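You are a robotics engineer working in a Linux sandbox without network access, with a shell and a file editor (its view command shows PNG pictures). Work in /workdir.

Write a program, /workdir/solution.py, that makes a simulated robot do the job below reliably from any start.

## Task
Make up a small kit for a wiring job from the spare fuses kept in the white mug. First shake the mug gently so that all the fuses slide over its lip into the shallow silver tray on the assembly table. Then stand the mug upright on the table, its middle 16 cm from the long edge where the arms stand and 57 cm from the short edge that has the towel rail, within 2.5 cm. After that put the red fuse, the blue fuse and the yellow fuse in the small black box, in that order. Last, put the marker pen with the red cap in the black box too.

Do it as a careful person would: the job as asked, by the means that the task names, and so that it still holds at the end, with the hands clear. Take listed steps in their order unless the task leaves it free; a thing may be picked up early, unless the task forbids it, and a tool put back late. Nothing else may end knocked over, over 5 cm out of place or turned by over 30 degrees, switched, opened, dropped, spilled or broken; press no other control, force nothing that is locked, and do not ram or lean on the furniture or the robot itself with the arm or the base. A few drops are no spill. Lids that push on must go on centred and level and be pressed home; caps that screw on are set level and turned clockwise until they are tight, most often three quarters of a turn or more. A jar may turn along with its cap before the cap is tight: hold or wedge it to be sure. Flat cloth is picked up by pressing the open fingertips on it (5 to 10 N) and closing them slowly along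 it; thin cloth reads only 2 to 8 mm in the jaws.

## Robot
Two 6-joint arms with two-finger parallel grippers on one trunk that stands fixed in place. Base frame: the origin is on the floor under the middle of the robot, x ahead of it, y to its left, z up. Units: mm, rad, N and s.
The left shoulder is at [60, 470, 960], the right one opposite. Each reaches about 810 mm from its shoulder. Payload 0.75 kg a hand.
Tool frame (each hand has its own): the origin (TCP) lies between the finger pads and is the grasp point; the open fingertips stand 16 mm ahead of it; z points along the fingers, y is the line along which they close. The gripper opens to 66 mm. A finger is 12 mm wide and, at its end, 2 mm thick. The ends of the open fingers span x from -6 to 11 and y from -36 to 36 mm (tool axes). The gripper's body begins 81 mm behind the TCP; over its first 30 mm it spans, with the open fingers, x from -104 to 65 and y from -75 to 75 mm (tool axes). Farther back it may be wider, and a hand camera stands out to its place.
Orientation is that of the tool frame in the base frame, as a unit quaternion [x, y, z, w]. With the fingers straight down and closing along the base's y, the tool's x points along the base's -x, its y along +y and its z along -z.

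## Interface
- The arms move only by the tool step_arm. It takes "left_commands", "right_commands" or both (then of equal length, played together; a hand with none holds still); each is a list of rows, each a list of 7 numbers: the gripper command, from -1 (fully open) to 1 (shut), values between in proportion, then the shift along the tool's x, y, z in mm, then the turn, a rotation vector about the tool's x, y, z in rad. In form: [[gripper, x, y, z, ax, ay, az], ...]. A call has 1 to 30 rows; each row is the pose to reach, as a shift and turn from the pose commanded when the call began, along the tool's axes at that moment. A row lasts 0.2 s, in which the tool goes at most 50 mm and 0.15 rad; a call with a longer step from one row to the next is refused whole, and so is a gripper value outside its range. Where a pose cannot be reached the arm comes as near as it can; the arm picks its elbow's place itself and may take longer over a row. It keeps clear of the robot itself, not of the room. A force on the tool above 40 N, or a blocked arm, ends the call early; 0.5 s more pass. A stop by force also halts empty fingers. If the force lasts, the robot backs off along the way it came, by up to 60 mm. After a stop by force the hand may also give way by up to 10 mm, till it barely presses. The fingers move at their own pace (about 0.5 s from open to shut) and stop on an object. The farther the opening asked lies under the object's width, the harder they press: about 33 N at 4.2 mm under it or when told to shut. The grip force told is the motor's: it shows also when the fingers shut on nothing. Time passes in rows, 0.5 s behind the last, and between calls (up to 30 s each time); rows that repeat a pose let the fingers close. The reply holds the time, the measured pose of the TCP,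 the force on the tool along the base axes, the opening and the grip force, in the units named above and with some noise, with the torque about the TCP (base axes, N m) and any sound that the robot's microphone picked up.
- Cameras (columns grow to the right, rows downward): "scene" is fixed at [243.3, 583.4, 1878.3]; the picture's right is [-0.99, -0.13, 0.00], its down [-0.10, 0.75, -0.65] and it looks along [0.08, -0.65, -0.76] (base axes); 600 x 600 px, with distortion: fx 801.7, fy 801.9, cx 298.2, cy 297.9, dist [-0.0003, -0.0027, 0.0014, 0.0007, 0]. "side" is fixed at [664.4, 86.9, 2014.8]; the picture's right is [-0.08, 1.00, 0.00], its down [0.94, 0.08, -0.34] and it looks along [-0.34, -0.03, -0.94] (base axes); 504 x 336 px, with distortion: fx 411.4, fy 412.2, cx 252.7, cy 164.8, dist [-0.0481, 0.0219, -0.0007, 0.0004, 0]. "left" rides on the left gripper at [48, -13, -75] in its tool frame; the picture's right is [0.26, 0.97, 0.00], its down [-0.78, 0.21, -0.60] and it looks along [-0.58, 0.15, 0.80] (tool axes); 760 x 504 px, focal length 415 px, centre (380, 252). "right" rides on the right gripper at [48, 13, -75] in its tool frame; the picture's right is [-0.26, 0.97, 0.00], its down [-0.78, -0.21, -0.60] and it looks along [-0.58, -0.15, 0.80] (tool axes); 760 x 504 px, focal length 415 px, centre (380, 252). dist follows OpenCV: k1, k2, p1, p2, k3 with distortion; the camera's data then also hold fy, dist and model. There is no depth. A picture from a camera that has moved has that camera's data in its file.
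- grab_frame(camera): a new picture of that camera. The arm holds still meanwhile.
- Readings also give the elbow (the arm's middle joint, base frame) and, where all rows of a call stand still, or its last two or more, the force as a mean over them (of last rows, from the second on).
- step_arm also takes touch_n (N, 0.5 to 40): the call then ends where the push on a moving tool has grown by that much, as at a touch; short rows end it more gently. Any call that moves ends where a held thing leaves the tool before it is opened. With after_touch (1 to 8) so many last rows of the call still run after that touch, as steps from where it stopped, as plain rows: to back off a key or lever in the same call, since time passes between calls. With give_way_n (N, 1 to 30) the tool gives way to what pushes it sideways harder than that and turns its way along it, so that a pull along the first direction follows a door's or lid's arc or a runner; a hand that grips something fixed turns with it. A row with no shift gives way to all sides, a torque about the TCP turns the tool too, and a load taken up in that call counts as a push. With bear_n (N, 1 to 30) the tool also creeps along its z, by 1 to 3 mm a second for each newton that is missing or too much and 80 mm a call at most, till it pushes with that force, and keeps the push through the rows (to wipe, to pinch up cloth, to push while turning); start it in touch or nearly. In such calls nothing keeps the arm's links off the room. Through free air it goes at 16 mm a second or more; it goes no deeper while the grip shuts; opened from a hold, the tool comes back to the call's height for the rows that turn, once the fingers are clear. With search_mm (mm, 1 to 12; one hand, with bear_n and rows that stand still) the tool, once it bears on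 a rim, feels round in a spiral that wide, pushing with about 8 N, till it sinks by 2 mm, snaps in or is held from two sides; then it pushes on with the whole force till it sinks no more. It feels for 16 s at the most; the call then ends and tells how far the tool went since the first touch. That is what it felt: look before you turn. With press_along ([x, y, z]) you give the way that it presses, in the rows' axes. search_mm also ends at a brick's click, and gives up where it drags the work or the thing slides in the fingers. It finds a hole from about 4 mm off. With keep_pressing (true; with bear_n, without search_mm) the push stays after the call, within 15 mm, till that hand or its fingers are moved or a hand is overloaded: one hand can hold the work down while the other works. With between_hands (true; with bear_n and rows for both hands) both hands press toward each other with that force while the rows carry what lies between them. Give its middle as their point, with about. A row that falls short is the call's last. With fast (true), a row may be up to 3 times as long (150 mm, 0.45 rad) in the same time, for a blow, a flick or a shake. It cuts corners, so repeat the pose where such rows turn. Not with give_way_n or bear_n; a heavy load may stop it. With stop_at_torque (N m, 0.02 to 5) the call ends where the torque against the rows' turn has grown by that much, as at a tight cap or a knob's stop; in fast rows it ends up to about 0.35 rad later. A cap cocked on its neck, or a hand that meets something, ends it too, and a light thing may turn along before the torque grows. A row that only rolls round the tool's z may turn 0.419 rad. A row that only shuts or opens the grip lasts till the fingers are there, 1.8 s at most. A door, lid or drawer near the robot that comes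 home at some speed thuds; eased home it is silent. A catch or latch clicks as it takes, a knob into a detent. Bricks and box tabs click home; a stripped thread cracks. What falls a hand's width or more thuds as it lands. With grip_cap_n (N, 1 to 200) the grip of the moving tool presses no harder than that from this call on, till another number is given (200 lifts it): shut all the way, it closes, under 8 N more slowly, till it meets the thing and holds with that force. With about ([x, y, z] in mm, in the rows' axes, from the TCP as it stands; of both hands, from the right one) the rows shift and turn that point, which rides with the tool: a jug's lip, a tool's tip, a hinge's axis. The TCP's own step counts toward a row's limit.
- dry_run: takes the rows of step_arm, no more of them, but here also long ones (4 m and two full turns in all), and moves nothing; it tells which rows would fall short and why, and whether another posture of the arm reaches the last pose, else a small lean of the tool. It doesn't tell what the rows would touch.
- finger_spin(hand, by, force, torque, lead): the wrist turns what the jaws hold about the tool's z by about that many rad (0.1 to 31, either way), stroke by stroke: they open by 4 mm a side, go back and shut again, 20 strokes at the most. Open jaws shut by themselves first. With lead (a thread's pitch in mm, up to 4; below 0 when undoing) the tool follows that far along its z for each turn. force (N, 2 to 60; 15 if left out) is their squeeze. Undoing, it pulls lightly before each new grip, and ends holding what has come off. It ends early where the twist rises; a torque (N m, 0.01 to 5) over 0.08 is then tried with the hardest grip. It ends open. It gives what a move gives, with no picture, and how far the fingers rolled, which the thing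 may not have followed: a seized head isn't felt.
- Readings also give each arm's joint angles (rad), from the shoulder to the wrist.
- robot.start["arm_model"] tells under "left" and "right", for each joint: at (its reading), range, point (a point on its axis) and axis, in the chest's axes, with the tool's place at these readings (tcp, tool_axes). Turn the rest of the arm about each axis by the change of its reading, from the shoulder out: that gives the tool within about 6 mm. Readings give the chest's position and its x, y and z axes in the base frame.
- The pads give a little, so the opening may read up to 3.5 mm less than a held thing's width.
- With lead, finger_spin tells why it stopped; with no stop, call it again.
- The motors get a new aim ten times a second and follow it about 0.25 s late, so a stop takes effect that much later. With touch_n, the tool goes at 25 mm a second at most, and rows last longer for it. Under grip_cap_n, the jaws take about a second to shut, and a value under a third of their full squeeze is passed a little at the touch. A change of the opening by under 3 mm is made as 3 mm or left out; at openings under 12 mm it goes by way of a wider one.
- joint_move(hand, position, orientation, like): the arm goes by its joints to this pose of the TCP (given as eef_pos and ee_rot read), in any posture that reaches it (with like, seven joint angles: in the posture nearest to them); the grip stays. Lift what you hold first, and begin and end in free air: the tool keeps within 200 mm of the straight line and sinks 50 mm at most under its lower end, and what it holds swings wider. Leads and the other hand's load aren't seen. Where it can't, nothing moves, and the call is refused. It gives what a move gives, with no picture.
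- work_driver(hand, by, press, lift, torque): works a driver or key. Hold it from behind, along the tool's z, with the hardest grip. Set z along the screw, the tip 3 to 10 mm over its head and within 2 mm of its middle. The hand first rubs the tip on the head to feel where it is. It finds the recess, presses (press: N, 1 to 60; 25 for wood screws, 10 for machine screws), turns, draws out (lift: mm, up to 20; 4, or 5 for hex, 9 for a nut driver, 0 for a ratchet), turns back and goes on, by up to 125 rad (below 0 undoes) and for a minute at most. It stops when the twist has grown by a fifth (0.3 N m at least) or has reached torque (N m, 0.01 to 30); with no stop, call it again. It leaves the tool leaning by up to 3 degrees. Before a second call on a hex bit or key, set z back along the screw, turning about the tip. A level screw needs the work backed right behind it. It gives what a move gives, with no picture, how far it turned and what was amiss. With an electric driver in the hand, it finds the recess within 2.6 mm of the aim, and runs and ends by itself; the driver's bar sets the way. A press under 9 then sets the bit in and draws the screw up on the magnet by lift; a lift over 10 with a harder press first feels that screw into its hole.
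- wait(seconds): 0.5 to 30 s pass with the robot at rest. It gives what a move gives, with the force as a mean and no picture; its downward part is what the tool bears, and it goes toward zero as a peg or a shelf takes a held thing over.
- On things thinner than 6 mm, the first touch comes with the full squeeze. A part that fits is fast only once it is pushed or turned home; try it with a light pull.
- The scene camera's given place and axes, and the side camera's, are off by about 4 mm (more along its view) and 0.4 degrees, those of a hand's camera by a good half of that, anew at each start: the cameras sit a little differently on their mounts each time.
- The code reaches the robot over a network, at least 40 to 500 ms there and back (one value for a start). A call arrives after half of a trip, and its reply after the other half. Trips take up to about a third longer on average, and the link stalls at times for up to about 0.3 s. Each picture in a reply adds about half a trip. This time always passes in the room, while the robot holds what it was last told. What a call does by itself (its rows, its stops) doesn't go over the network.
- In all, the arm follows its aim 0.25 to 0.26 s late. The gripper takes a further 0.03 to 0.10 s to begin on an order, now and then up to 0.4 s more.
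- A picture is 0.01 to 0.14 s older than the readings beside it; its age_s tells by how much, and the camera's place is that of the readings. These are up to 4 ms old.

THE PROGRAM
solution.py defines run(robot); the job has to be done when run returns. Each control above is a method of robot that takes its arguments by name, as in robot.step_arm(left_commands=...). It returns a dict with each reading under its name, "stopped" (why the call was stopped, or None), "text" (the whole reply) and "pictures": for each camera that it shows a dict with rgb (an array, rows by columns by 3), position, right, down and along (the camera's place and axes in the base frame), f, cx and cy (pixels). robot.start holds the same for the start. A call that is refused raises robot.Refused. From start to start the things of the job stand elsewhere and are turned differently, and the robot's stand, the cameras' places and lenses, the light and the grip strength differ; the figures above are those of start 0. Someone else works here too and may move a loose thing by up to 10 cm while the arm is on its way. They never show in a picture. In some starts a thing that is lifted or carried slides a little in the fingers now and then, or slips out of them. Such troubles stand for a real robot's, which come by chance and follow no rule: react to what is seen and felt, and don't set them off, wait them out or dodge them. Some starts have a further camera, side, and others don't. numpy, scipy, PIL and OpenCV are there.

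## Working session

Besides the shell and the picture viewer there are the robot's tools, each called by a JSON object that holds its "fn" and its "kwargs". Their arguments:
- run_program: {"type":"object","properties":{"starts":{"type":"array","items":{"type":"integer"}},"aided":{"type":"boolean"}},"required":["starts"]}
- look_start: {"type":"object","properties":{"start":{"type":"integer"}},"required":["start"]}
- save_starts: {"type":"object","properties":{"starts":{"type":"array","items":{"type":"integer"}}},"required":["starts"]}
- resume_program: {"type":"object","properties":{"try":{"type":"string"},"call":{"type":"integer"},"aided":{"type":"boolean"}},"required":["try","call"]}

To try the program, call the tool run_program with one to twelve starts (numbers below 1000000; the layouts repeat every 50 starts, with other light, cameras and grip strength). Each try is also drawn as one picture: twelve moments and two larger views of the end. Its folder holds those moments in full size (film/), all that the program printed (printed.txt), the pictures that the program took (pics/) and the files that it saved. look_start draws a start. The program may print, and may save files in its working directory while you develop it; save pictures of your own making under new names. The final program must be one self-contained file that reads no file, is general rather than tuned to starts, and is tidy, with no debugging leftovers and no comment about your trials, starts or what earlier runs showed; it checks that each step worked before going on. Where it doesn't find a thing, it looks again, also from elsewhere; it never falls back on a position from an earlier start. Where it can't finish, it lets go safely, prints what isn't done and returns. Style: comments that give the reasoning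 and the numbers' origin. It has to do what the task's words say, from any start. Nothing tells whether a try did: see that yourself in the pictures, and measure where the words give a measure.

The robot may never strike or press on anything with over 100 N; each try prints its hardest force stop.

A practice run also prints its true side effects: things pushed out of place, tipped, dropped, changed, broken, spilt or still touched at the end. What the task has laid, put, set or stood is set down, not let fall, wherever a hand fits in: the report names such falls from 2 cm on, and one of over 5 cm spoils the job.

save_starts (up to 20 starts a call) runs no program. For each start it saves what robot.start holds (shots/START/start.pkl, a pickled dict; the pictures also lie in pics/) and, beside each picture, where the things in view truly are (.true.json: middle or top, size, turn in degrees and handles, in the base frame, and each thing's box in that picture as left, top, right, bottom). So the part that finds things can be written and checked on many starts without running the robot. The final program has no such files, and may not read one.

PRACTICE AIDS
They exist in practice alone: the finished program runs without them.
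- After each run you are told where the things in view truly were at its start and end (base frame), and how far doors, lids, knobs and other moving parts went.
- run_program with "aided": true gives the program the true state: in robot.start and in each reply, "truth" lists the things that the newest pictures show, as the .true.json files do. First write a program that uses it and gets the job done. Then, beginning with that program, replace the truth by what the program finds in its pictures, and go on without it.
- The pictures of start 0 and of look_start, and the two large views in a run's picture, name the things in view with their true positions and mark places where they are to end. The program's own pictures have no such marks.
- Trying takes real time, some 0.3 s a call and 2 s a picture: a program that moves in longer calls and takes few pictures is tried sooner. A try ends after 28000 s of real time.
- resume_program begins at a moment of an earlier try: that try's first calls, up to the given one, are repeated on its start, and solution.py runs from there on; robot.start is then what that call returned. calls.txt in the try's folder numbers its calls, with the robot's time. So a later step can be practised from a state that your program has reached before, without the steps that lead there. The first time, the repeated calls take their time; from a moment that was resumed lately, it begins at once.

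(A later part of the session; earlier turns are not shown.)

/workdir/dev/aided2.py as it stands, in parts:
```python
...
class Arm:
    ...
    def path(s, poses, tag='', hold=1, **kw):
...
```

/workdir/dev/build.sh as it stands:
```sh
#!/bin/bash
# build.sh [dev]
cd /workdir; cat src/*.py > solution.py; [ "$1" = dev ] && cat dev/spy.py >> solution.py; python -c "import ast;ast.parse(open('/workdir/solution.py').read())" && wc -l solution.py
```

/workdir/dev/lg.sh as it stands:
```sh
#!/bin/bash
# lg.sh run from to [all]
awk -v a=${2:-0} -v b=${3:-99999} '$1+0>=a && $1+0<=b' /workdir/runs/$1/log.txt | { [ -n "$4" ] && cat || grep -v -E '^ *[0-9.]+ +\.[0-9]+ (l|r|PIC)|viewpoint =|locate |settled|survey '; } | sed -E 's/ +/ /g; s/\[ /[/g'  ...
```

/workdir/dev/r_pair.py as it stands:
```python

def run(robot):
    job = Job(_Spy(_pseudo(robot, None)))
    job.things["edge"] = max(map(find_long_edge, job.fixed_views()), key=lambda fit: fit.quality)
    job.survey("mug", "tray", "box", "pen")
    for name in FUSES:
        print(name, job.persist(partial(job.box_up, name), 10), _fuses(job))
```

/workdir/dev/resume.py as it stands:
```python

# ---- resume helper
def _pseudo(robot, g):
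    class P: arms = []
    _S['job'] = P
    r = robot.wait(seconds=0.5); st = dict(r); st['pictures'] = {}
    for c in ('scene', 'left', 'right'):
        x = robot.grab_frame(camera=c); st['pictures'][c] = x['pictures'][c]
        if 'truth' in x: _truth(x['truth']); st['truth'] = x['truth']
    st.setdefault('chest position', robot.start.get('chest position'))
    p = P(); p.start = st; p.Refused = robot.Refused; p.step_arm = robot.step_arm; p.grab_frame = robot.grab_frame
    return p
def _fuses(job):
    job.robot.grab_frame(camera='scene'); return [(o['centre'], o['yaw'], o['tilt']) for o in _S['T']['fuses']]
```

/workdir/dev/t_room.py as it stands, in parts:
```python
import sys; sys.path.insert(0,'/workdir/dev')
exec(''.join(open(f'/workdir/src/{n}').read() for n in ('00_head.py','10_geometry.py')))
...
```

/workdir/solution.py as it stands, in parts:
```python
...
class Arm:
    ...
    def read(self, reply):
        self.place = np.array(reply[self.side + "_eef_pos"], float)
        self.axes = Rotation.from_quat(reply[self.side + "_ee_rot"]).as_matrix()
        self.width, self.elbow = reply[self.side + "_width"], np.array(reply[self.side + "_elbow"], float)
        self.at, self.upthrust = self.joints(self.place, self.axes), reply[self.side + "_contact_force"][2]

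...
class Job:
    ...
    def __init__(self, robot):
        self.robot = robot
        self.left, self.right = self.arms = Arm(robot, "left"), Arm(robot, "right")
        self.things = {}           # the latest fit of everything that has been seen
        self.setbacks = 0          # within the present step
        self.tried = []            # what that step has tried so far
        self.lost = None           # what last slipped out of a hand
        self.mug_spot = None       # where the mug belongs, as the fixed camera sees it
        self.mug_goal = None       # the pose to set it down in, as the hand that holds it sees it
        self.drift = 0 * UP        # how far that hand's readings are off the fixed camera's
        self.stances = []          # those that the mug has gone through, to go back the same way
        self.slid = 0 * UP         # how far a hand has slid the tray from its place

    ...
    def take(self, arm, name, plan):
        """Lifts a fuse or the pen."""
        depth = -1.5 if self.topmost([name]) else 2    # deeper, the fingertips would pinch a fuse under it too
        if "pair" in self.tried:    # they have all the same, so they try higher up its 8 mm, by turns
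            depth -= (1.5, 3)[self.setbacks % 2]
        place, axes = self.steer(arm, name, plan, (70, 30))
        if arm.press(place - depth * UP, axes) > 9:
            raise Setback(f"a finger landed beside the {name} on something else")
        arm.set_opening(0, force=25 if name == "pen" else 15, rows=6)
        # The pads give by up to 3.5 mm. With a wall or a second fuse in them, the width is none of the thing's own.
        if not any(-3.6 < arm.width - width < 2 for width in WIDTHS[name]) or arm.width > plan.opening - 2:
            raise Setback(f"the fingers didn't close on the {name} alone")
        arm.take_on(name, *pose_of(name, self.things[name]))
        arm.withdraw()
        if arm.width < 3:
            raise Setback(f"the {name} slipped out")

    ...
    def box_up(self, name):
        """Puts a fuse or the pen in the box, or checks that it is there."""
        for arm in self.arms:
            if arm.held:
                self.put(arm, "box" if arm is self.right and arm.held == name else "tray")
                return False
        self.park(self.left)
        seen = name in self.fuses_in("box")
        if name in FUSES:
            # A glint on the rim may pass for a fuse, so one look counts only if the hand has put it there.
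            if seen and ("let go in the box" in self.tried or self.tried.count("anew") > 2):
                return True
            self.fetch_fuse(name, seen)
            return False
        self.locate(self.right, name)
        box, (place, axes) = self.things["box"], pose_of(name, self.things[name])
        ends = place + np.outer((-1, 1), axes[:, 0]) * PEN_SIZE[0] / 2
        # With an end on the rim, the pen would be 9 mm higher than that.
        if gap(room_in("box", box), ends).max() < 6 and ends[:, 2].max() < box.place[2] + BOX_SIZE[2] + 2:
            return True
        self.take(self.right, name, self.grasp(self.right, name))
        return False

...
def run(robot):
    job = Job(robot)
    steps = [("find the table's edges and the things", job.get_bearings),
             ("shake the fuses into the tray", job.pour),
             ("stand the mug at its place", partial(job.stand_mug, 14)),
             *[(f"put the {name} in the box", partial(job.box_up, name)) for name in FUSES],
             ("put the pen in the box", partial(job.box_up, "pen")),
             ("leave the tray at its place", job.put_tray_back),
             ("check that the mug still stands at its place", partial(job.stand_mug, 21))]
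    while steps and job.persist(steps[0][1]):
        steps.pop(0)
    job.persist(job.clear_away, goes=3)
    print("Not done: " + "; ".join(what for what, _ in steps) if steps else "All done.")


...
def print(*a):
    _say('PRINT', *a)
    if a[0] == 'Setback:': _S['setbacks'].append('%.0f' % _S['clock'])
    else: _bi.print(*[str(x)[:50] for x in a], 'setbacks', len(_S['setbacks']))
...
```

```bash
cd /workdir; W=190 dev/lg.sh 049_start2048 0 260 | grep -v "search" | head -60
```

```text
 0.0 box_up red fuse
 0.0 fuses_in box
 130.4 find_fuse red fuse None
 130.4 find_fuse blue fuse None
 130.4 find_fuse yellow fuse None
 130.4 fuses_in = 
 130.4 TRUE fuses [([449.0, -33.0, 936.0], -162.0, 180), ([441.0, -34.0, 928.0], -155.0, 180), ([397.0, -16.0, 928.0], -120.0, 180)]
 130.4 fetch_fuse red fuse False
 130.4 fuses_in tray
 133.6 #7 find_fuse red fuse [444.9 -26.8 930.3] h 199 tilt [-1.6 2.7] q 0.90 seen 0.84 ERR [-2.2 0.5 -5.6] yaw 0.7 ttilt 180 1.8s
 133.6 #8 find_fuse blue fuse [425.1 -33.9 930.1] h 203 tilt [-17.4 40.8] q 0.85 seen 0.78 ERR [-13.6 -5.4 2.1] yaw -1.7 ttilt 180 1.5s
 133.6 #9 find_fuse yellow fuse [388.3 -14.6 923.4] h 241 tilt [0.7 -1.1] q 0.94 seen 0.84 ERR [-3.4 -1.5 -4.5] yaw 1.4 ttilt 180 1.4s
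 133.6 fuses_in = red fuse blue fuse yellow fuse 
 133.6 TRUE fuses [([449.0, -33.0, 936.0], -162.0, 180), ([441.0, -34.0, 928.0], -155.0, 180), ([397.0, -16.0, 928.0], -120.0, 180)]
 133.6 get_at red fuse red fuse blue fuse yellow fuse
 133.6 grasp = Plan(1.4 at [445.7 -32.8 943.5] h 19 p 70 open 48) 
 133.6 grasp = Plan(74.1 at [447.7 -17. 939.3] h 74 p 50 open 53) 
 133.6 take right red fuse Plan(1.4 at [445.7 -32.8 943.5] h 19 p 70 open 48)
 133.6 steer right red fuse Plan(1.4 at [445.7 -32.8 943.5] h 19 p 70 open 48) 70 30
 145.3 #10 refine red fuse [445.2 -30.7 932.9] h 199 tilt [-3. 0.] q 0.92 seen 0.84 ERR [-1.9 -3.4 -2.8] yaw 0.8 ttilt 180 0.6s
 148.3 #11 refine red fuse [446.9 -30.4 933.7] h 199 tilt [-1.9 0.6] q 0.93 seen 0.84 ERR [-0.1 -3. -2.1] yaw 1.1 ttilt 180 0.4s
 148.3 steer = [447.8 -36.4 946.9] [] 
 155.8 press = 1.1 | off [-0.4 -1.3 1.1]
 162.3 box_up = False 
 162.3 box_up red fuse
 162.3 put right box
 162.3 drop = Plan(1.1 at [404.1 -238.1 943.3] h 20 p 75 open 39) 
 162.3 steer right box Plan(1.1 at [404.1 -238.1 943.3] h 20 p 75 open 39) 91.0 65.0
 167.7 #12 refine box [407.7 -229.7 916.2] h 107 tilt [0.5 0.6] q 0.97 seen 0.30 ERR [2.7 1.3 -3.3] yaw 0.1 ttilt 0 0.2s
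 170.0 #13 refine box [406.1 -230.6 915. ] h 108 tilt [-0.4 1.3] q 0.94 seen 0.33 ERR [1.1 0.4 -4.5] yaw 0.7 ttilt 0 0.3s
 170.0 steer = [408.8 -237.9 942.4] [] 
 170.0 holds_pair right _
 170.0 holds_pair = False 
 190.2 press = 3.8 | off [2.3 2.1 4. ]
 197.7 box_up = False 
 197.7 box_up red fuse
 197.7 fuses_in box
 201.4 #15 find_fuse red fuse [404.8 -226.9 932.8] h 202 tilt [1.8 -0.5] q 0.94 seen 0.84 ERR [-4.9 1.5 4.6] yaw 1.4 ttilt 180 1.9s
 201.4 find_fuse blue fuse None
 201.4 find_fuse yellow fuse None
 201.4 fuses_in = red fuse 
 201.4 TRUE fuses [([412.0, -234.0, 928.0], -159.0, 180), ([441.0, -34.0, 928.0], -155.0, 180), ([397.0, -16.0, 928.0], -120.0, 180)]
 201.4 box_up = True 
 201.4 PRINT red fuse True [([412.0, -234.0, 928.0], -159.0, 180), ([441.0, -34.0, 928.0], -155.0, 180), ([397.0, -16.0, 928.0], -120.0, 180)]
 201.4 box_up blue fuse
 201.4 fuses_in box
 201.4 #17 find_fuse red fuse [403.1 -226.7 931.8] h 202 tilt [-0. -1.5] q 0.94 seen 0.84 ERR [-6.6 1.8 3.9] yaw 1.2 ttilt 180 2.0s
 201.4 find_fuse blue fuse None
 201.4 find_fuse yellow fuse None
 201.4 fuses_in = red fuse 
 201.4 TRUE fuses [([412.0, -234.0, 928.0], -159.0, 180), ([441.0, -34.0, 928.0], -155.0, 180), ([397.0, -16.0, 928.0], -120.0, 180)]
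 201.4 fetch_fuse blue fuse False
 201.4 fuses_in tray
 209.0 find_fuse red fuse None
 209.0 #19 find_fuse blue fuse [439.2 -28.4 923.7] h 207 tilt [-0.6 -0.3] q 0.91 seen 0.84 ERR [0.9 0.2 -4.2] yaw 1.9 ttilt 180 2.0s
 209.0 #20 find_fuse yellow fuse [390.8 -14.5 924.4] h 242 tilt [1.5 -1.4] q 0.94 seen 0.84 ERR [-1. -1.3 -3.6] yaw 1.9 ttilt 180 2.0s
 209.0 fuses_in = blue fuse yellow fuse 
 209.0 TRUE fuses [([412.0, -234.0, 928.0], -159.0, 180), ([441.0, -34.0, 928.0], -155.0, 180), ([397.0, -16.0, 928.0], -120.0, 180)]
 209.0 get_at blue fuse blue fuse yellow fuse
 209.0 grasp = Plan(1.6 at [445.4 -32. 937.7] h 27 p 70 open 48) 
```

```bash
cd /workdir; dev/build.sh dev; cat dev/resume.py dev/r_pair.py >> solution.py; python - <<'EOF'
s=open('/workdir/solution.py').read()
old='''        if "pair" in self.tried:'''
assert s.count(old)==1
s=s.replace(old,'''        if name == "red fuse" and "pair" not in self.tried: depth = 5
'''+old)
open('/workdir/solution.py','w').write(s)
EOF
```

```text
1704 solution.py
```

{"fn": "resume_program", "kwargs": {"try": "048_start2048", "call": 64, "aided": true}}

```text
start 2048: the program ran to its end; ended at 470 s after 192 calls; force stops 0; side effects: none; picture: runs/050_start2048/film.png
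truly, at the start (base frame, mm): mug middle [412.0, 130.0, 967.0], turned -180.0 degrees; parts tray middle [430.0, -13.0, 935.0], turned -27.0 degrees; assembly table top [682.0, -223.0, 920.0], turned -90.0 degrees; fuse middle [432.0, 118.0, 931.0], turned -90.0 degrees; parts tray middle [405.0, -231.0, 947.0], turned 107.0 degrees; fuse middle [432.0, 143.0, 936.0], turned -90.0 degrees; fuse middle [432.0, 145.0, 943.0], turned -98.0 degrees; marker pen middle [300.0, -35.0, 929.0], turned 94.0 degrees; sponge middle [585.0, -400.0, 936.0]; spanner middle [575.0, 20.0, 923.0], turned -86.0 degrees; fuel injector middle [575.0, -170.0, 995.0], turned -90.0 degrees; radiator cap middle [570.0, 435.0, 935.0], turned -10.0 degrees
truly, at the end (base frame, mm): mug middle [419.0, 115.0, 967.0], turned -165.0 degrees; parts tray middle [437.0, -14.0, 935.0], turned -28.0 degrees; assembly table top [682.0, -223.0, 920.0], turned -90.0 degrees; fuse middle [414.0, -234.0, 928.0], turned -160.0 degrees; parts tray middle [407.0, -229.0, 947.0], turned 107.0 degrees; fuse middle [395.0, -191.0, 928.0], turned -70.0 degrees; fuse middle [375.0, -244.0, 928.0], turned -160.0 degrees; marker pen middle [300.0, -35.0, 929.0], turned 94.0 degrees; fuel injector middle [575.0, -170.0, 995.0], turned -90.0 degrees; sponge middle [585.0, -400.0, 936.0]; piston middle [670.0, -280.0, 972.0], turned -70.0 degrees; tappet middle [657.0, -190.0, 947.0], turned -90.0 degrees; tappet middle [661.0, -145.0, 947.0], turned -90.0 degrees; tappet middle [665.0, -100.0, 947.0], turned -90.0 degrees; radiator cap middle [570.0, 435.0, 935.0], turned -10.0 degrees; spanner middle [575.0, 20.0, 923.0], turned -86.0 degrees
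truly, parts that move: cap tester pump handle turns from 0 (shut) to 35 (open) degrees: -0 at the start, -0 to -0 on the way, -0 at the end; cap tester bleed button slides from 0 (shut) to 6 (open) mm: -0 at the start, -0 to -0 on the way, -0 at the end
red fuse True [([414.0, -235.0, 928.0], -160.0, 180), ([413.0, 1 setbacks 1
blue fuse True [([413.0, -235.0, 928.0], -160.0, 180), ([394.0, - setbacks 1
yellow fuse True [([414.0, -234.0, 928.0], -160.0, 180), ([395.0, - setbacks 1
```

```bash
cd /workdir; W=170 dev/lg.sh 050_start2048 0 900 | grep -E "PRINT|holds_pair =|press =|take |put |TRUE|draw_out" | head -50
```

```text
 132.3 TRUE fuses [([449.0, -33.0, 936.0], -162.0, 180), ([441.0, -34.0, 928.0], -155.0, 180), ([397.0, -16.0, 928.0], -120.0, 180)]
 135.6 TRUE fuses [([449.0, -33.0, 936.0], -162.0, 180), ([441.0, -34.0, 928.0], -155.0, 180), ([397.0, -16.0, 928.0], -120.0, 180)]
 135.6 take right red fuse Plan(1.4 at [445.8 -33.4 945.8] h 18 p 60 open 48)
 163.4 press = 2.6 | off [1.1 0.7 3.4]
 170.8 put right box
 178.6 holds_pair = True 
 182.9 put right tray
 205.1 press = 12.6 | off [2.5 3.6 13. ]
 211.8 PRINT Setback: another fuse came along with the red fuse
 218.8 TRUE fuses [([415.0, 26.0, 936.0], -119.0, 180), ([412.0, 19.0, 928.0], -114.0, 180), ([397.0, -16.0, 928.0], -120.0, 180)]
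 221.8 TRUE fuses [([415.0, 26.0, 936.0], -119.0, 180), ([412.0, 19.0, 928.0], -114.0, 180), ([397.0, -16.0, 928.0], -120.0, 180)]
 221.8 take right red fuse Plan(1.9 at [409.9 22.4 945.7] h 55 p 60 open 48)
 256.6 press = -2.5 | off [2. -1.3 -2.5]
 263.9 put right box
 271.7 holds_pair = False 
 289.9 press = 3.9 | off [3.1 1.3 4.1]
 301.2 TRUE fuses [([414.0, -235.0, 928.0], -160.0, 180), ([413.0, 18.0, 928.0], -116.0, 180), ([397.0, -16.0, 928.0], -120.0, 180)]
 301.2 PRINT red fuse True [([414.0, -235.0, 928.0], -160.0, 180), ([413.0, 18.0, 928.0], -116.0, 180), ([397.0, -16.0, 928.0], -120.0, 180)]
 301.2 TRUE fuses [([414.0, -235.0, 928.0], -160.0, 180), ([413.0, 18.0, 928.0], -116.0, 180), ([397.0, -16.0, 928.0], -120.0, 180)]
 308.8 TRUE fuses [([414.0, -235.0, 928.0], -160.0, 180), ([413.0, 18.0, 928.0], -116.0, 180), ([397.0, -16.0, 928.0], -120.0, 180)]
 308.8 take right blue fuse Plan(1.4 at [407.9 14.4 938.8] h 66 p 70 open 48)
 336.3 press = 3.9 | off [1.3 1.3 4. ]
 343.8 put right box
 353.0 holds_pair = False 
 369.8 press = 3.4 | off [2.4 -0.8 3.5]
 382.2 TRUE fuses [([413.0, -235.0, 928.0], -160.0, 180), ([394.0, -191.0, 928.0], -70.0, 180), ([400.0, -16.0, 928.0], -121.0, 180)]
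 382.2 PRINT blue fuse True [([413.0, -235.0, 928.0], -160.0, 180), ([394.0, -191.0, 928.0], -70.0, 180), ([400.0, -16.0, 928.0], -121.0, 180)]
 382.2 TRUE fuses [([413.0, -235.0, 928.0], -160.0, 180), ([394.0, -191.0, 928.0], -70.0, 180), ([400.0, -16.0, 928.0], -121.0, 180)]
 394.4 TRUE fuses [([413.0, -235.0, 928.0], -160.0, 180), ([394.0, -191.0, 928.0], -70.0, 180), ([400.0, -16.0, 928.0], -121.0, 180)]
 394.4 take right yellow fuse Plan(1.0 at [394.7 -19.1 940.6] h 61 p 70 open 48)
 416.3 press = 1.6 | off [2.1 1.4 1.3]
 423.7 put right box
 452.5 press = 1.7 | off [0.9 1. 1.7]
 463.3 TRUE fuses [([414.0, -234.0, 928.0], -160.0, 180), ([395.0, -191.0, 928.0], -70.0, 180), ([375.0, -244.0, 928.0], -160.0, 180)]
 463.3 PRINT yellow fuse True [([414.0, -234.0, 928.0], -160.0, 180), ([395.0, -191.0, 928.0], -70.0, 180), ([375.0, -244.0, 928.0], -160.0, 180)]
```

```bash
cd /workdir; python - <<'EOF'
import sys; sys.path.insert(0,'/workdir/dev'); from ed import *
sub(J,'''            if seen and ("let go in the box" in self.tried or self.tried.count("anew") > 2):
                return True
''','''            if seen and "let go in the box" in self.tried:
                return True
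            if seen and self.tried.count("anew") > 2:
                self.given_up.append(f"lay the {name} in the box in its turn")
                return True
''')
sub(J,'''        self.lost = None ''','''        self.given_up = []         # what has been left undone so that the rest could go on
        self.lost = None ''')
sub(J,'''    print("Not done: " + "; ".join(what for what, _ in steps) if steps else "All done.")''',
'''    undone = job.given_up + [what for what, _ in steps]
    print("Not done: " + "; ".join(undone) if undone else "All done.")''')
sub(J,'''        if "pair" in self.tried:    # they have all the same, so they try higher up its 8 mm, by turns
''','''        if "pair" in self.tried:    # where they did so anyway, they try higher up the fuse's 8 mm
''')
EOF
dev/build.sh; awk 'length>120' solution.py | wc -l; md5sum solution.py; python -m pyflakes solution.py 2>&1 | head
```

```text
1575 solution.py
0
f4fb7fc3e2c5805539f410df27f5eb37  solution.py
python3.13: No module named pyflakes
```

{"fn": "run_program", "kwargs": {"starts": [2058,2059,2060,2061,2062,2063,2064,2065,2066,2067,2068,2069]}}

```text
start 2058: the program ran to its end; ended at 551 s after 285 calls; force stops 0; side effects: none; picture: runs/051_start2058/film.png
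truly, at the start (base frame, mm): mug middle [412.0, 130.0, 967.0], turned -180.0 degrees; parts tray middle [452.0, -1.0, 935.0], turned -17.0 degrees; assembly table top [682.0, -223.0, 920.0], turned -90.0 degrees; fuse middle [432.0, 118.0, 931.0], turned -90.0 degrees; parts tray middle [436.0, -316.0, 947.0], turned 162.0 degrees; fuse middle [432.0, 143.0, 936.0], turned -90.0 degrees; fuse middle [432.0, 145.0, 943.0], turned -98.0 degrees; marker pen middle [326.0, -153.0, 929.0], turned -170.0 degrees; sponge middle [585.0, -400.0, 936.0]; spanner middle [575.0, 20.0, 923.0], turned -86.0 degrees; fuel injector middle [575.0, -170.0, 995.0], turned -90.0 degrees
truly, at the end (base frame, mm): mug middle [415.0, 120.0, 967.0], turned -169.0 degrees; parts tray middle [445.0, -4.0, 935.0], turned -18.0 degrees; assembly table top [682.0, -223.0, 920.0], turned -90.0 degrees; fuse middle [466.0, -298.0, 928.0], turned -50.0 degrees; parts tray middle [444.0, -314.0, 947.0], turned 163.0 degrees; fuse middle [426.0, -300.0, 928.0], turned 39.0 degrees; fuse middle [448.0, -338.0, 928.0], turned -172.0 degrees; marker pen middle [447.0, -310.0, 940.0], turned 122.0 degrees; radiator cap middle [570.0, 435.0, 935.0], turned -10.0 degrees; sponge middle [585.0, -400.0, 936.0]; cap tester pump handle middle [656.0, 520.0, 1063.0], turned to -0.0 degrees (shut 0.0, open 35.0); cap tester bleed button middle [634.0, 564.0, 941.0], slid to -0.0 (shut 0.0, open 6.0); fuel injector middle [575.0, -170.0, 995.0], turned -90.0 degrees
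truly, parts that move: cap tester pump handle turns from 0 (shut) to 35 (open) degrees: -0 at the start, -0 to -0 on the way, -0 at the end; cap tester bleed button slides from 0 (shut) to 6 (open) mm: -0 at the start, -0 to -0 on the way, -0 at the end; ring filer crank turns from 0 (shut) to 360 (open) degrees: 0 at the start, 0 to 0 on the way, 0 at the end
All done.

start 2059: the program ran to its end; ended at 491 s after 238 calls; force stops 0; side effects: none; picture: runs/051_start2059/film.png
truly, at the start (base frame, mm): mug middle [362.0, 180.0, 967.0], turned -180.0 degrees; parts tray middle [404.0, -40.0, 935.0], turned -80.0 degrees; assembly table top [632.0, -173.0, 920.0], turned -90.0 degrees; fuse middle [382.0, 168.0, 931.0], turned -90.0 degrees; parts tray middle [280.0, -279.0, 947.0], turned -160.0 degrees; fuse middle [382.0, 193.0, 936.0], turned -90.0 degrees; fuse middle [382.0, 195.0, 943.0], turned -98.0 degrees; marker pen middle [271.0, -44.0, 929.0], turned -87.0 degrees; sponge middle [535.0, -350.0, 936.0]; spanner middle [525.0, 70.0, 923.0], turned -86.0 degrees; test port plug middle [650.0, 125.0, 973.0], turned -90.0 degrees; fitted oil filter middle [650.0, 40.0, 1028.0], turned -90.0 degrees; piston middle [620.0, -230.0, 972.0], turned -70.0 degrees; radiator cap middle [520.0, 485.0, 935.0], turned -10.0 degrees
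truly, at the end (base frame, mm): mug middle [367.0, 171.0, 967.0], turned -162.0 degrees; parts tray middle [407.0, -41.0, 935.0], turned -81.0 degrees; assembly table top [632.0, -173.0, 920.0], turned -90.0 degrees; fuse middle [287.0, -278.0, 928.0], turned 102.0 degrees; parts tray middle [274.0, -278.0, 947.0], turned -159.0 degrees; fuse middle [252.0, -283.0, 928.0], turned -171.0 degrees; fuse middle [278.0, -242.0, 928.0], turned 13.0 degrees; marker pen middle [273.0, -275.0, 941.0], turned -117.0 degrees; radiator cap middle [520.0, 485.0, 935.0], turned -10.0 degrees; sponge middle [535.0, -350.0, 936.0]; piston middle [620.0, -230.0, 972.0], turned -70.0 degrees
truly, parts that move: cap tester pump handle turns from 0 (shut) to 35 (open) degrees: -0 at the start, -0 to -0 on the way, -0 at the end; cap tester bleed button slides from 0 (shut) to 6 (open) mm: -0 at the start, -0 to -0 on the way, -0 at the end; ring filer crank turns from 0 (shut) to 360 (open) degrees: 0 at the start, 0 to 0 on the way, 0 at the end
All done.

start 2060: the program ran to its end; ended at 520 s after 241 calls; force stops 0; side effects: none; picture: runs/051_start2060/film.png
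truly, at the start (base frame, mm): mug middle [412.0, 130.0, 967.0], turned -180.0 degrees; parts tray middle [452.0, -9.0, 935.0], turned 94.0 degrees; assembly table top [682.0, -223.0, 920.0], turned -90.0 degrees; fuse middle [432.0, 118.0, 931.0], turned -90.0 degrees; parts tray middle [441.0, -285.0, 947.0], turned 124.0 degrees; fuse middle [432.0, 143.0, 936.0], turned -90.0 degrees; fuse middle [432.0, 145.0, 943.0], turned -98.0 degrees; marker pen middle [297.0, 14.0, 929.0], turned 86.0 degrees; sponge middle [585.0, -400.0, 936.0]; spanner middle [575.0, 20.0, 923.0], turned -86.0 degrees; fuel injector middle [575.0, -170.0, 995.0], turned -90.0 degrees
truly, at the end (base frame, mm): mug middle [416.0, 123.0, 967.0], turned -146.0 degrees; parts tray middle [449.0, -7.0, 935.0], turned 94.0 degrees; assembly table top [682.0, -223.0, 920.0], turned -90.0 degrees; fuse middle [452.0, -276.0, 928.0], turned 118.0 degrees; parts tray middle [444.0, -285.0, 947.0], turned 126.0 degrees; fuse middle [453.0, -312.0, 928.0], turned -153.0 degrees; fuse middle [420.0, -245.0, 928.0], turned 127.0 degrees; marker pen middle [450.0, -288.0, 941.0], turned -11.0 degrees; radiator cap middle [570.0, 435.0, 935.0], turned -10.0 degrees; sponge middle [585.0, -400.0, 936.0]; fuel injector middle [575.0, -170.0, 995.0], turned -90.0 degrees
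truly, parts that move: cap tester pump handle turns from 0 (shut) to 35 (open) degrees: -0 at the start, -0 to -0 on the way, -0 at the end; cap tester bleed button slides from 0 (shut) to 6 (open) mm: -0 at the start, -0 to -0 on the way, -0 at the end; ring filer crank turns from 0 (shut) to 360 (open) degrees: 0 at the start, 0 to 0 on the way, 0 at the end
All done.

start 2061: the program ran to its end; ended at 608 s after 276 calls; force stops 0; side effects: none; picture: runs/051_start2061/film.png
truly, at the start (base frame, mm): mug middle [412.0, 230.0, 967.0], turned -180.0 degrees; parts tray middle [435.0, 66.0, 935.0], turned 82.0 degrees; assembly table top [682.0, -123.0, 920.0], turned -90.0 degrees; fuse middle [432.0, 218.0, 931.0], turned -90.0 degrees; parts tray middle [388.0, -123.0, 947.0], turned 12.0 degrees; fuse middle [432.0, 243.0, 936.0], turned -90.0 degrees; fuse middle [432.0, 245.0, 943.0], turned -98.0 degrees; marker pen middle [303.0, 51.0, 929.0], turned -120.0 degrees; sponge middle [585.0, -300.0, 936.0]; spanner middle [575.0, 120.0, 923.0], turned -86.0 degrees; radiator cap middle [570.0, 535.0, 935.0], turned -10.0 degrees
truly, at the end (base frame, mm): mug middle [419.0, 222.0, 967.0], turned -155.0 degrees; parts tray middle [436.0, 66.0, 935.0], turned 82.0 degrees; assembly table top [682.0, -123.0, 920.0], turned -90.0 degrees; fuse middle [394.0, -115.0, 928.0], turned -55.0 degrees; parts tray middle [388.0, -123.0, 947.0], turned 12.0 degrees; fuse middle [402.0, -146.0, 928.0], turned 124.0 degrees; fuse middle [353.0, -127.0, 928.0], turned 4.0 degrees; marker pen middle [386.0, -122.0, 940.0], turned -128.0 degrees; radiator cap middle [570.0, 535.0, 935.0], turned -10.0 degrees; sponge middle [585.0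, -300.0, 936.0]; cap tester pump handle middle [656.0, 620.0, 1063.0], turned to -0.0 degrees (shut 0.0, open 35.0); cap tester bleed button middle [634.0, 664.0, 941.0], slid to -0.0 (shut 0.0, open 6.0)
truly, parts that move: cap tester pump handle turns from 0 (shut) to 35 (open) degrees: -0 at the start, -0 to -0 on the way, -0 at the end; cap tester bleed button slides from 0 (shut) to 6 (open) mm: -0 at the start, -0 to -0 on the way, -0 at the end; ring filer crank turns from 0 (shut) to 360 (open) degrees: 0 at the start, 0 to 0 on the way, 0 at the end
Setback: the right arm can't reach that far
Setback: the right arm can't reach that far
All done.

start 2062: the program ran to its end; ended at 492 s after 245 calls; force stops 0; side effects: none; picture: runs/051_start2062/film.png
truly, at the start (base frame, mm): mug middle [362.0, 180.0, 967.0], turned -180.0 degrees; parts tray middle [351.0, 25.0, 935.0], turned 93.0 degrees; assembly table top [632.0, -173.0, 920.0], turned -90.0 degrees; fuse middle [382.0, 168.0, 931.0], turned -90.0 degrees; parts tray middle [405.0, -203.0, 947.0], turned 21.0 degrees; fuse middle [382.0, 193.0, 936.0], turned -90.0 degrees; fuse middle [382.0, 195.0, 943.0], turned -98.0 degrees; marker pen middle [255.0, -60.0, 929.0], turned -86.0 degrees; sponge middle [535.0, -350.0, 936.0]; spanner middle [525.0, 70.0, 923.0], turned -86.0 degrees; radiator cap middle [520.0, 485.0, 935.0], turned -10.0 degrees; piston middle [620.0, -230.0, 972.0], turned -70.0 degrees; test port plug middle [650.0, 125.0, 973.0], turned -90.0 degrees
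truly, at the end (base frame, mm): mug middle [369.0, 173.0, 967.0], turned -177.0 degrees; parts tray middle [353.0, 29.0, 935.0], turned 93.0 degrees; assembly table top [632.0, -173.0, 920.0], turned -90.0 degrees; fuse middle [396.0, -180.0, 928.0], turned -163.0 degrees; parts tray middle [404.0, -204.0, 947.0], turned 21.0 degrees; fuse middle [410.0, -217.0, 928.0], turned 107.0 degrees; fuse middle [437.0, -176.0, 928.0], turned 32.0 degrees; marker pen middle [406.0, -202.0, 941.0], turned -21.0 degrees; radiator cap middle [520.0, 485.0, 935.0], turned -10.0 degrees; cap tester pump handle middle [606.0, 570.0, 1063.0], turned to -0.0 degrees (shut 0.0, open 35.0); sponge middle [535.0, -350.0, 936.0]; cap tester bleed button middle [584.0, 614.0, 941.0], slid to -0.0 (shut 0.0, open 6.0); radiator cap middle [670.0, 485.0, 935.0], turned 10.0 degrees; piston middle [620.0, -230.0, 972.0], turned -70.0 degrees
truly, parts that move: cap tester pump handle turns from 0 (shut) to 35 (open) degrees: -0 at the start, -0 to -0 on the way, -0 at the end; cap tester bleed button slides from 0 (shut) to 6 (open) mm: -0 at the start, -0 to -0 on the way, -0 at the end; ring filer crank turns from 0 (shut) to 360 (open) degrees: 0 at the start, 0 to 0 on the way, 0 at the end
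All done.

start 2063: the program ran to its end; ended at 475 s after 244 calls; force stops 0; side effects: none; picture: runs/051_start2063/film.png
truly, at the start (base frame, mm): mug middle [412.0, 180.0, 967.0], turned -180.0 degrees; parts tray middle [438.0, -34.0, 935.0], turned 95.0 degrees; assembly table top [682.0, -173.0, 920.0], turned -90.0 degrees; fuse middle [432.0, 168.0, 931.0], turned -90.0 degrees; parts tray middle [377.0, -256.0, 947.0], turned -70.0 degrees; fuse middle [432.0, 193.0, 936.0], turned -90.0 degrees; fuse middle [432.0, 195.0, 943.0], turned -98.0 degrees; marker pen middle [307.0, -9.0, 929.0], turned 129.0 degrees; sponge middle [585.0, -350.0, 936.0]; spanner middle [575.0, 70.0, 923.0], turned -86.0 degrees
truly, at the end (base frame, mm): mug middle [420.0, 171.0, 967.0], turned -165.0 degrees; parts tray middle [438.0, -34.0, 935.0], turned 95.0 degrees; assembly table top [682.0, -173.0, 920.0], turned -90.0 degrees; fuse middle [391.0, -271.0, 928.0], turned -161.0 degrees; parts tray middle [386.0, -254.0, 947.0], turned -71.0 degrees; fuse middle [389.0, -216.0, 928.0], turned -90.0 degrees; fuse middle [423.0, -239.0, 928.0], turned -161.0 degrees; marker pen middle [393.0, -250.0, 941.0], turned 149.0 degrees; radiator cap middle [570.0, 485.0, 935.0], turned -10.0 degrees; sponge middle [585.0, -350.0, 936.0]; cap tester pump handle middle [656.0, 570.0, 1063.0], turned to -0.0 degrees (shut 0.0, open 35.0); cap tester bleed button middle [634.0, 614.0, 941.0], slid to -0.0 (shut 0.0, open 6.0)
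truly, parts that move: cap tester pump handle turns from 0 (shut) to 35 (open) degrees: -0 at the start, -0 to -0 on the way, -0 at the end; cap tester bleed button slides from 0 (shut) to 6 (open) mm: -0 at the start, -0 to -0 on the way, -0 at the end; ring filer crank turns from 0 (shut) to 360 (open) degrees: 0 at the start, 0 to 0 on the way, 0 at the end
All done.

start 2064: the program ran to its end; ended at 580 s after 293 calls; force stops 0; side effects: none; picture: runs/051_start2064/film.png
truly, at the start (base frame, mm): mug middle [362.0, 180.0, 967.0], turned -180.0 degrees; parts tray middle [417.0, 34.0, 935.0], turned 108.0 degrees; assembly table top [632.0, -173.0, 920.0], turned -90.0 degrees; fuse middle [382.0, 168.0, 931.0], turned -90.0 degrees; parts tray middle [371.0, -259.0, 947.0], turned 149.0 degrees; fuse middle [382.0, 193.0, 936.0], turned -90.0 degrees; fuse middle [382.0, 195.0, 943.0], turned -98.0 degrees; marker pen middle [265.0, -57.0, 929.0], turned 69.0 degrees; sponge middle [535.0, -350.0, 936.0]; spanner middle [525.0, 70.0, 923.0], turned -86.0 degrees; test port plug middle [650.0, 125.0, 973.0], turned -90.0 degrees; fitted oil filter middle [650.0, 40.0, 1028.0], turned -90.0 degrees; piston middle [620.0, -230.0, 972.0], turned -70.0 degrees; radiator cap middle [520.0, 485.0, 935.0], turned -10.0 degrees
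truly, at the end (base frame, mm): mug middle [368.0, 172.0, 967.0], turned -160.0 degrees; parts tray middle [417.0, 21.0, 935.0], turned 105.0 degrees; assembly table top [632.0, -173.0, 920.0], turned -90.0 degrees; fuse middle [382.0, -268.0, 928.0], turned -129.0 degrees; parts tray middle [378.0, -266.0, 947.0], turned 150.0 degrees; fuse middle [357.0, -244.0, 928.0], turned -131.0 degrees; fuse middle [406.0, -292.0, 928.0], turned -39.0 degrees; marker pen middle [384.0, -263.0, 941.0], turned 110.0 degrees; radiator cap middle [520.0, 485.0, 935.0], turned -10.0 degrees; cap tester pump handle middle [606.0, 570.0, 1063.0], turned to -0.0 degrees (shut 0.0, open 35.0); sponge middle [535.0, -350.0, 936.0]; cap tester bleed button middle [584.0, 614.0, 941.0], slid to -0.0 (shut 0.0, open 6.0); radiator cap middle [670.0, 485.0, 935.0], turned 10.0 degrees; piston middle [620.0, -230.0, 972.0], turned -70.0 degrees; fuel injector middle [525.0, -120.0, 995.0], turned -90.0 degrees
truly, parts that move: cap tester pump handle turns from 0 (shut) to 35 (open) degrees: -0 at the start, -0 to -0 on the way, -0 at the end; cap tester bleed button slides from 0 (shut) to 6 (open) mm: -0 at the start, -0 to -0 on the way, -0 at the end; ring filer crank turns from 0 (shut) to 360 (open) degrees: 0 at the start, 0 to 0 on the way, 0 at the end
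Setback: the pen isn't where it was
All done.

start 2065: the program ran to its end; ended at 960 s after 459 calls; force stops 0; side effects: none; picture: runs/051_start2065/film.png
truly, at the start (base frame, mm): mug middle [412.0, 130.0, 967.0], turned -180.0 degrees; parts tray middle [444.0, 4.0, 935.0], turned -3.0 degrees; assembly table top [682.0, -223.0, 920.0], turned -90.0 degrees; fuse middle [432.0, 118.0, 931.0], turned -90.0 degrees; parts tray middle [336.0, -317.0, 947.0], turned -8.0 degrees; fuse middle [432.0, 145.0, 943.0], turned -98.0 degrees; marker pen middle [307.0, -151.0, 929.0], turned -86.0 degrees; sponge middle [585.0, -400.0, 936.0]; spanner middle [575.0, 20.0, 923.0], turned -86.0 degrees; fuel injector middle [575.0, -170.0, 995.0], turned -90.0 degrees
truly, at the end (base frame, mm): mug middle [421.0, 119.0, 967.0], turned -160.0 degrees; parts tray middle [442.0, 12.0, 935.0], turned -3.0 degrees; assembly table top [682.0, -223.0, 920.0], turned -90.0 degrees; fuse middle [338.0, -319.0, 928.0], turned 2.0 degrees; parts tray middle [337.0, -312.0, 947.0], turned -9.0 degrees; fuse middle [302.0, -300.0, 928.0], turned 81.0 degrees; fuse middle [355.0, -281.0, 928.0], turned -15.0 degrees; marker pen middle [338.0, -312.0, 940.0], turned -51.0 degrees; radiator cap middle [570.0, 435.0, 935.0], turned -10.0 degrees; cap tester pump handle middle [656.0, 520.0, 1063.0], turned to -0.0 degrees (shut 0.0, open 35.0); sponge middle [585.0, -400.0, 936.0]; cap tester bleed button middle [634.0, 564.0, 941.0], slid to -0.0 (shut 0.0, open 6.0); fuel injector middle [575.0, -170.0, 995.0], turned -90.0 degrees
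truly, parts that move: cap tester pump handle turns from 0 (shut) to 35 (open) degrees: -0 at the start, -0 to -0 on the way, -0 at the end; cap tester bleed button slides from 0 (shut) to 6 (open) mm: -0 at the start, -0 to -0 on the way, -0 at the end; ring filer crank turns from 0 (shut) to 360 (open) degrees: 0 at the start, 0 to 0 on the way, 0 at the end
Setback: a finger landed beside the blue fuse on something else
Setback: a finger landed beside the blue fuse on something else
Setback: a finger landed beside the blue fuse on something else
All done.

start 2066: the program ran to its end; ended at 548 s after 279 calls; force stops 0; side effects: none; picture: runs/051_start2066/film.png
truly, at the start (base frame, mm): mug middle [362.0, 180.0, 967.0], turned -180.0 degrees; parts tray middle [380.0, 10.0, 935.0], turned -90.0 degrees; assembly table top [632.0, -173.0, 920.0], turned -90.0 degrees; fuse middle [382.0, 168.0, 931.0], turned -90.0 degrees; parts tray middle [316.0, -262.0, 947.0], turned 69.0 degrees; fuse middle [382.0, 193.0, 936.0], turned -90.0 degrees; fuse middle [382.0, 195.0, 943.0], turned -98.0 degrees; marker pen middle [283.0, 14.0, 929.0], turned 104.0 degrees; sponge middle [535.0, -350.0, 936.0]; spanner middle [525.0, 70.0, 923.0], turned -86.0 degrees; fitted oil filter middle [650.0, 40.0, 1028.0], turned -90.0 degrees; test port plug middle [650.0, 125.0, 973.0], turned -90.0 degrees; piston middle [620.0, -230.0, 972.0], turned -70.0 degrees; fuel injector middle [525.0, -120.0, 995.0], turned -90.0 degrees; radiator cap middle [520.0, 485.0, 935.0], turned -10.0 degrees
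truly, at the end (base frame, mm): mug middle [356.0, 163.0, 967.0], turned -169.0 degrees; parts tray middle [384.0, 14.0, 935.0], turned -91.0 degrees; assembly table top [632.0, -173.0, 920.0], turned -90.0 degrees; fuse middle [320.0, -254.0, 928.0], turned -108.0 degrees; parts tray middle [316.0, -255.0, 947.0], turned 69.0 degrees; fuse middle [307.0, -291.0, 928.0], turned 70.0 degrees; fuse middle [320.0, -214.0, 928.0], turned 84.0 degrees; marker pen middle [316.0, -260.0, 940.0], turned 30.0 degrees; radiator cap middle [520.0, 485.0, 935.0], turned -10.0 degrees; sponge middle [535.0, -350.0, 936.0]; radiator cap middle [670.0, 485.0, 935.0], turned 10.0 degrees; piston middle [620.0, -230.0, 972.0], turned -70.0 degrees
truly, parts that move: cap tester pump handle turns from 0 (shut) to 35 (open) degrees: -0 at the start, -0 to -0 on the way, -0 at the end; cap tester bleed button slides from 0 (shut) to 6 (open) mm: -0 at the start, -0 to -0 on the way, -0 at the end; cap tester clamp turns from -80 (shut) to 0 (open) degrees: -80 at the start, -80 to -80 on the way, -80 at the end; ring filer crank turns from 0 (shut) to 360 (open) degrees: 0 at the start, 0 to 0 on the way, 0 at the end
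All done.

start 2067: the program ran to its end; ended at 644 s after 306 calls; force stops 0; side effects: none; picture: runs/051_start2067/film.png
truly, at the start (base frame, mm): mug middle [512.0, 130.0, 967.0], turned -180.0 degrees; parts tray middle [558.0, -14.0, 935.0], turned 175.0 degrees; assembly table top [783.0, -223.0, 920.0], turned -90.0 degrees; fuse middle [532.0, 118.0, 931.0], turned -90.0 degrees; parts tray middle [451.0, -207.0, 947.0], turned -31.0 degrees; fuse middle [532.0, 143.0, 936.0], turned -90.0 degrees; fuse middle [532.0, 145.0, 943.0], turned -98.0 degrees; marker pen middle [410.0, -23.0, 929.0], turned -71.0 degrees; sponge middle [685.0, -400.0, 936.0]
truly, at the end (base frame, mm): mug middle [517.0, 120.0, 967.0], turned -174.0 degrees; parts tray middle [560.0, -13.0, 935.0], turned 174.0 degrees; assembly table top [783.0, -223.0, 920.0], turned -90.0 degrees; fuse middle [454.0, -197.0, 928.0], turned -128.0 degrees; parts tray middle [453.0, -206.0, 947.0], turned -31.0 degrees; fuse middle [469.0, -244.0, 928.0], turned 111.0 degrees; fuse middle [429.0, -222.0, 928.0], turned 30.0 degrees; marker pen middle [447.0, -207.0, 941.0], turned -73.0 degrees; radiator cap middle [670.0, 435.0, 935.0], turned -10.0 degrees; sponge middle [685.0, -400.0, 936.0]
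truly, parts that move: cap tester pump handle turns from 0 (shut) to 35 (open) degrees: -0 at the start, -0 to -0 on the way, -0 at the end; cap tester bleed button slides from 0 (shut) to 6 (open) mm: -0 at the start, -0 to -0 on the way, -0 at the end; ring filer crank turns from 0 (shut) to 360 (open) degrees: 0 at the start, 0 to 0 on the way, 0 at the end
All done.

start 2068: the program ran to its end; ended at 1011 s after 500 calls; force stops 0; side effects: mug tipped; mug was dropped, not set down; mug was let fall 9 cm into its place; picture: runs/051_start2068/film.png
truly, at the start (base frame, mm): mug middle [462.0, 80.0, 967.0], turned 180.0 degrees; parts tray middle [489.0, -84.0, 935.0], turned 104.0 degrees; assembly table top [732.0, -273.0, 920.0], turned -90.0 degrees; fuse middle [482.0, 68.0, 931.0], turned -90.0 degrees; parts tray middle [452.0, -406.0, 947.0], turned 51.0 degrees; fuse middle [482.0, 92.0, 936.0], turned -90.0 degrees; fuse middle [482.0, 95.0, 943.0], turned -98.0 degrees; marker pen middle [365.0, -55.0, 929.0], turned -76.0 degrees; radiator cap middle [620.0, 385.0, 935.0], turned -10.0 degrees; cap tester pump handle middle [706.0, 470.0, 1063.0], turned to -0.0 degrees (shut 0.0, open 35.0); fuel injector middle [625.0, -220.0, 995.0], turned -90.0 degrees
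truly, at the end (base frame, mm): mug middle [442.0, 171.0, 951.0], turned 135.0 degrees; parts tray middle [489.0, -84.0, 935.0], turned 104.0 degrees; assembly table top [732.0, -273.0, 920.0], turned -90.0 degrees; fuse middle [458.0, -82.0, 933.0], turned 142.0 degrees; parts tray middle [452.0, -406.0, 947.0], turned 51.0 degrees; fuse middle [509.0, -23.0, 938.0], turned 126.0 degrees; fuse middle [477.0, -103.0, 928.0], turned 168.0 degrees; marker pen middle [365.0, -55.0, 929.0], turned -76.0 degrees; radiator cap middle [620.0, 385.0, 935.0], turned -10.0 degrees; sponge middle [635.0, -450.0, 936.0]; cap tester pump handle middle [706.0, 470.0, 1063.0], turned to -0.0 degrees (shut 0.0, open 35.0); fuel injector middle [625.0, -220.0, 995.0], turned -90.0 degrees
truly, parts that move: cap tester pump handle turns from 0 (shut) to 35 (open) degrees: -0 at the start, -0 to -0 on the way, -0 at the end; cap tester bleed button slides from 0 (shut) to 6 (open) mm: -0 at the start, -0 to -0 on the way, -0 at the end; ring filer crank turns from 0 (shut) to 360 (open) degrees: 0 at the start, 0 to 0 on the way, 0 at the end
Setback: the right arm was stopped: stopped in row 14 (right hand): the held thing left the tool; the commanded pose is now the measured one
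Setback: can't find the mug
Setback: can't find the mug
Setback: can't find the mug
Setback: can't find the mug
Setback: can't find the mug
Setback: can't find the mug
Setback: can't find the mug
Setback: can't find the mug
Setback: can't find the mug
Setback: can't find the mug
Setback: can't find the mug
Setback: can't find the mug
Setback: can't find the mug
Setback: can't find the mug
Setback: can't find the mug
Setback: can't find the mug
Setback: can't find the mug
Setback: can't find the mug
Setback: can't find the mug
Setback: can't find the mug
Setback: can't find the mug
Setback: can't find the mug
Setback: can't find the mug
Setback: can't find the mug
Setback: can't find the mug
Setback: can't find the mug
Setback: can't find the mug
Setback: can't find the mug
Setback: can't find the mug
Setback: can't find the mug
Not done: stand the mug at its place; put the red fuse in the box; put the blue fuse in the box; put the yellow fuse in the box; put the pen in the box; leave the tray at its place; check that the mug still stands at its place

start 2069: the program ran to its end; ended at 501 s after 244 calls; force stops 0; side effects: none; picture: runs/051_start2069/film.png
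truly, at the start (base frame, mm): mug middle [462.0, 80.0, 967.0], turned -180.0 degrees; parts tray middle [479.0, -67.0, 935.0], turned 80.0 degrees; assembly table top [732.0, -272.0, 920.0], turned -90.0 degrees; fuse middle [482.0, 68.0, 931.0], turned -90.0 degrees; parts tray middle [483.0, -317.0, 947.0], turned -81.0 degrees; fuse middle [482.0, 93.0, 936.0], turned -90.0 degrees; fuse middle [482.0, 95.0, 943.0], turned -98.0 degrees; marker pen middle [342.0, -201.0, 929.0], turned -87.0 degrees; radiator cap middle [620.0, 385.0, 935.0], turned -10.0 degrees; cap tester pump handle middle [706.0, 470.0, 1063.0], turned to -0.0 degrees (shut 0.0, open 35.0); fuel injector middle [625.0, -220.0, 995.0], turned -90.0 degrees
truly, at the end (base frame, mm): mug middle [465.0, 74.0, 967.0], turned -168.0 degrees; parts tray middle [481.0, -65.0, 935.0], turned 81.0 degrees; assembly table top [732.0, -272.0, 920.0], turned -90.0 degrees; fuse middle [494.0, -328.0, 928.0], turned -147.0 degrees; parts tray middle [492.0, -322.0, 947.0], turned -81.0 degrees; fuse middle [480.0, -295.0, 928.0], turned -75.0 degrees; fuse middle [526.0, -352.0, 928.0], turned -135.0 degrees; marker pen middle [484.0, -322.0, 940.0], turned -120.0 degrees; sponge middle [635.0, -450.0, 936.0]; radiator cap middle [620.0, 385.0, 935.0], turned -10.0 degrees; fuel injector middle [625.0, -220.0, 995.0], turned -90.0 degrees
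truly, parts that move: cap tester pump handle turns from 0 (shut) to 35 (open) degrees: -0 at the start, -0 to -0 on the way, -0 at the end; cap tester bleed button slides from 0 (shut) to 6 (open) mm: -0 at the start, -0 to -0 on the way, -0 at the end; ring filer crank turns from 0 (shut) to 360 (open) degrees: 0 at the start, 0 to 0 on the way, 0 at the end
All done.
```

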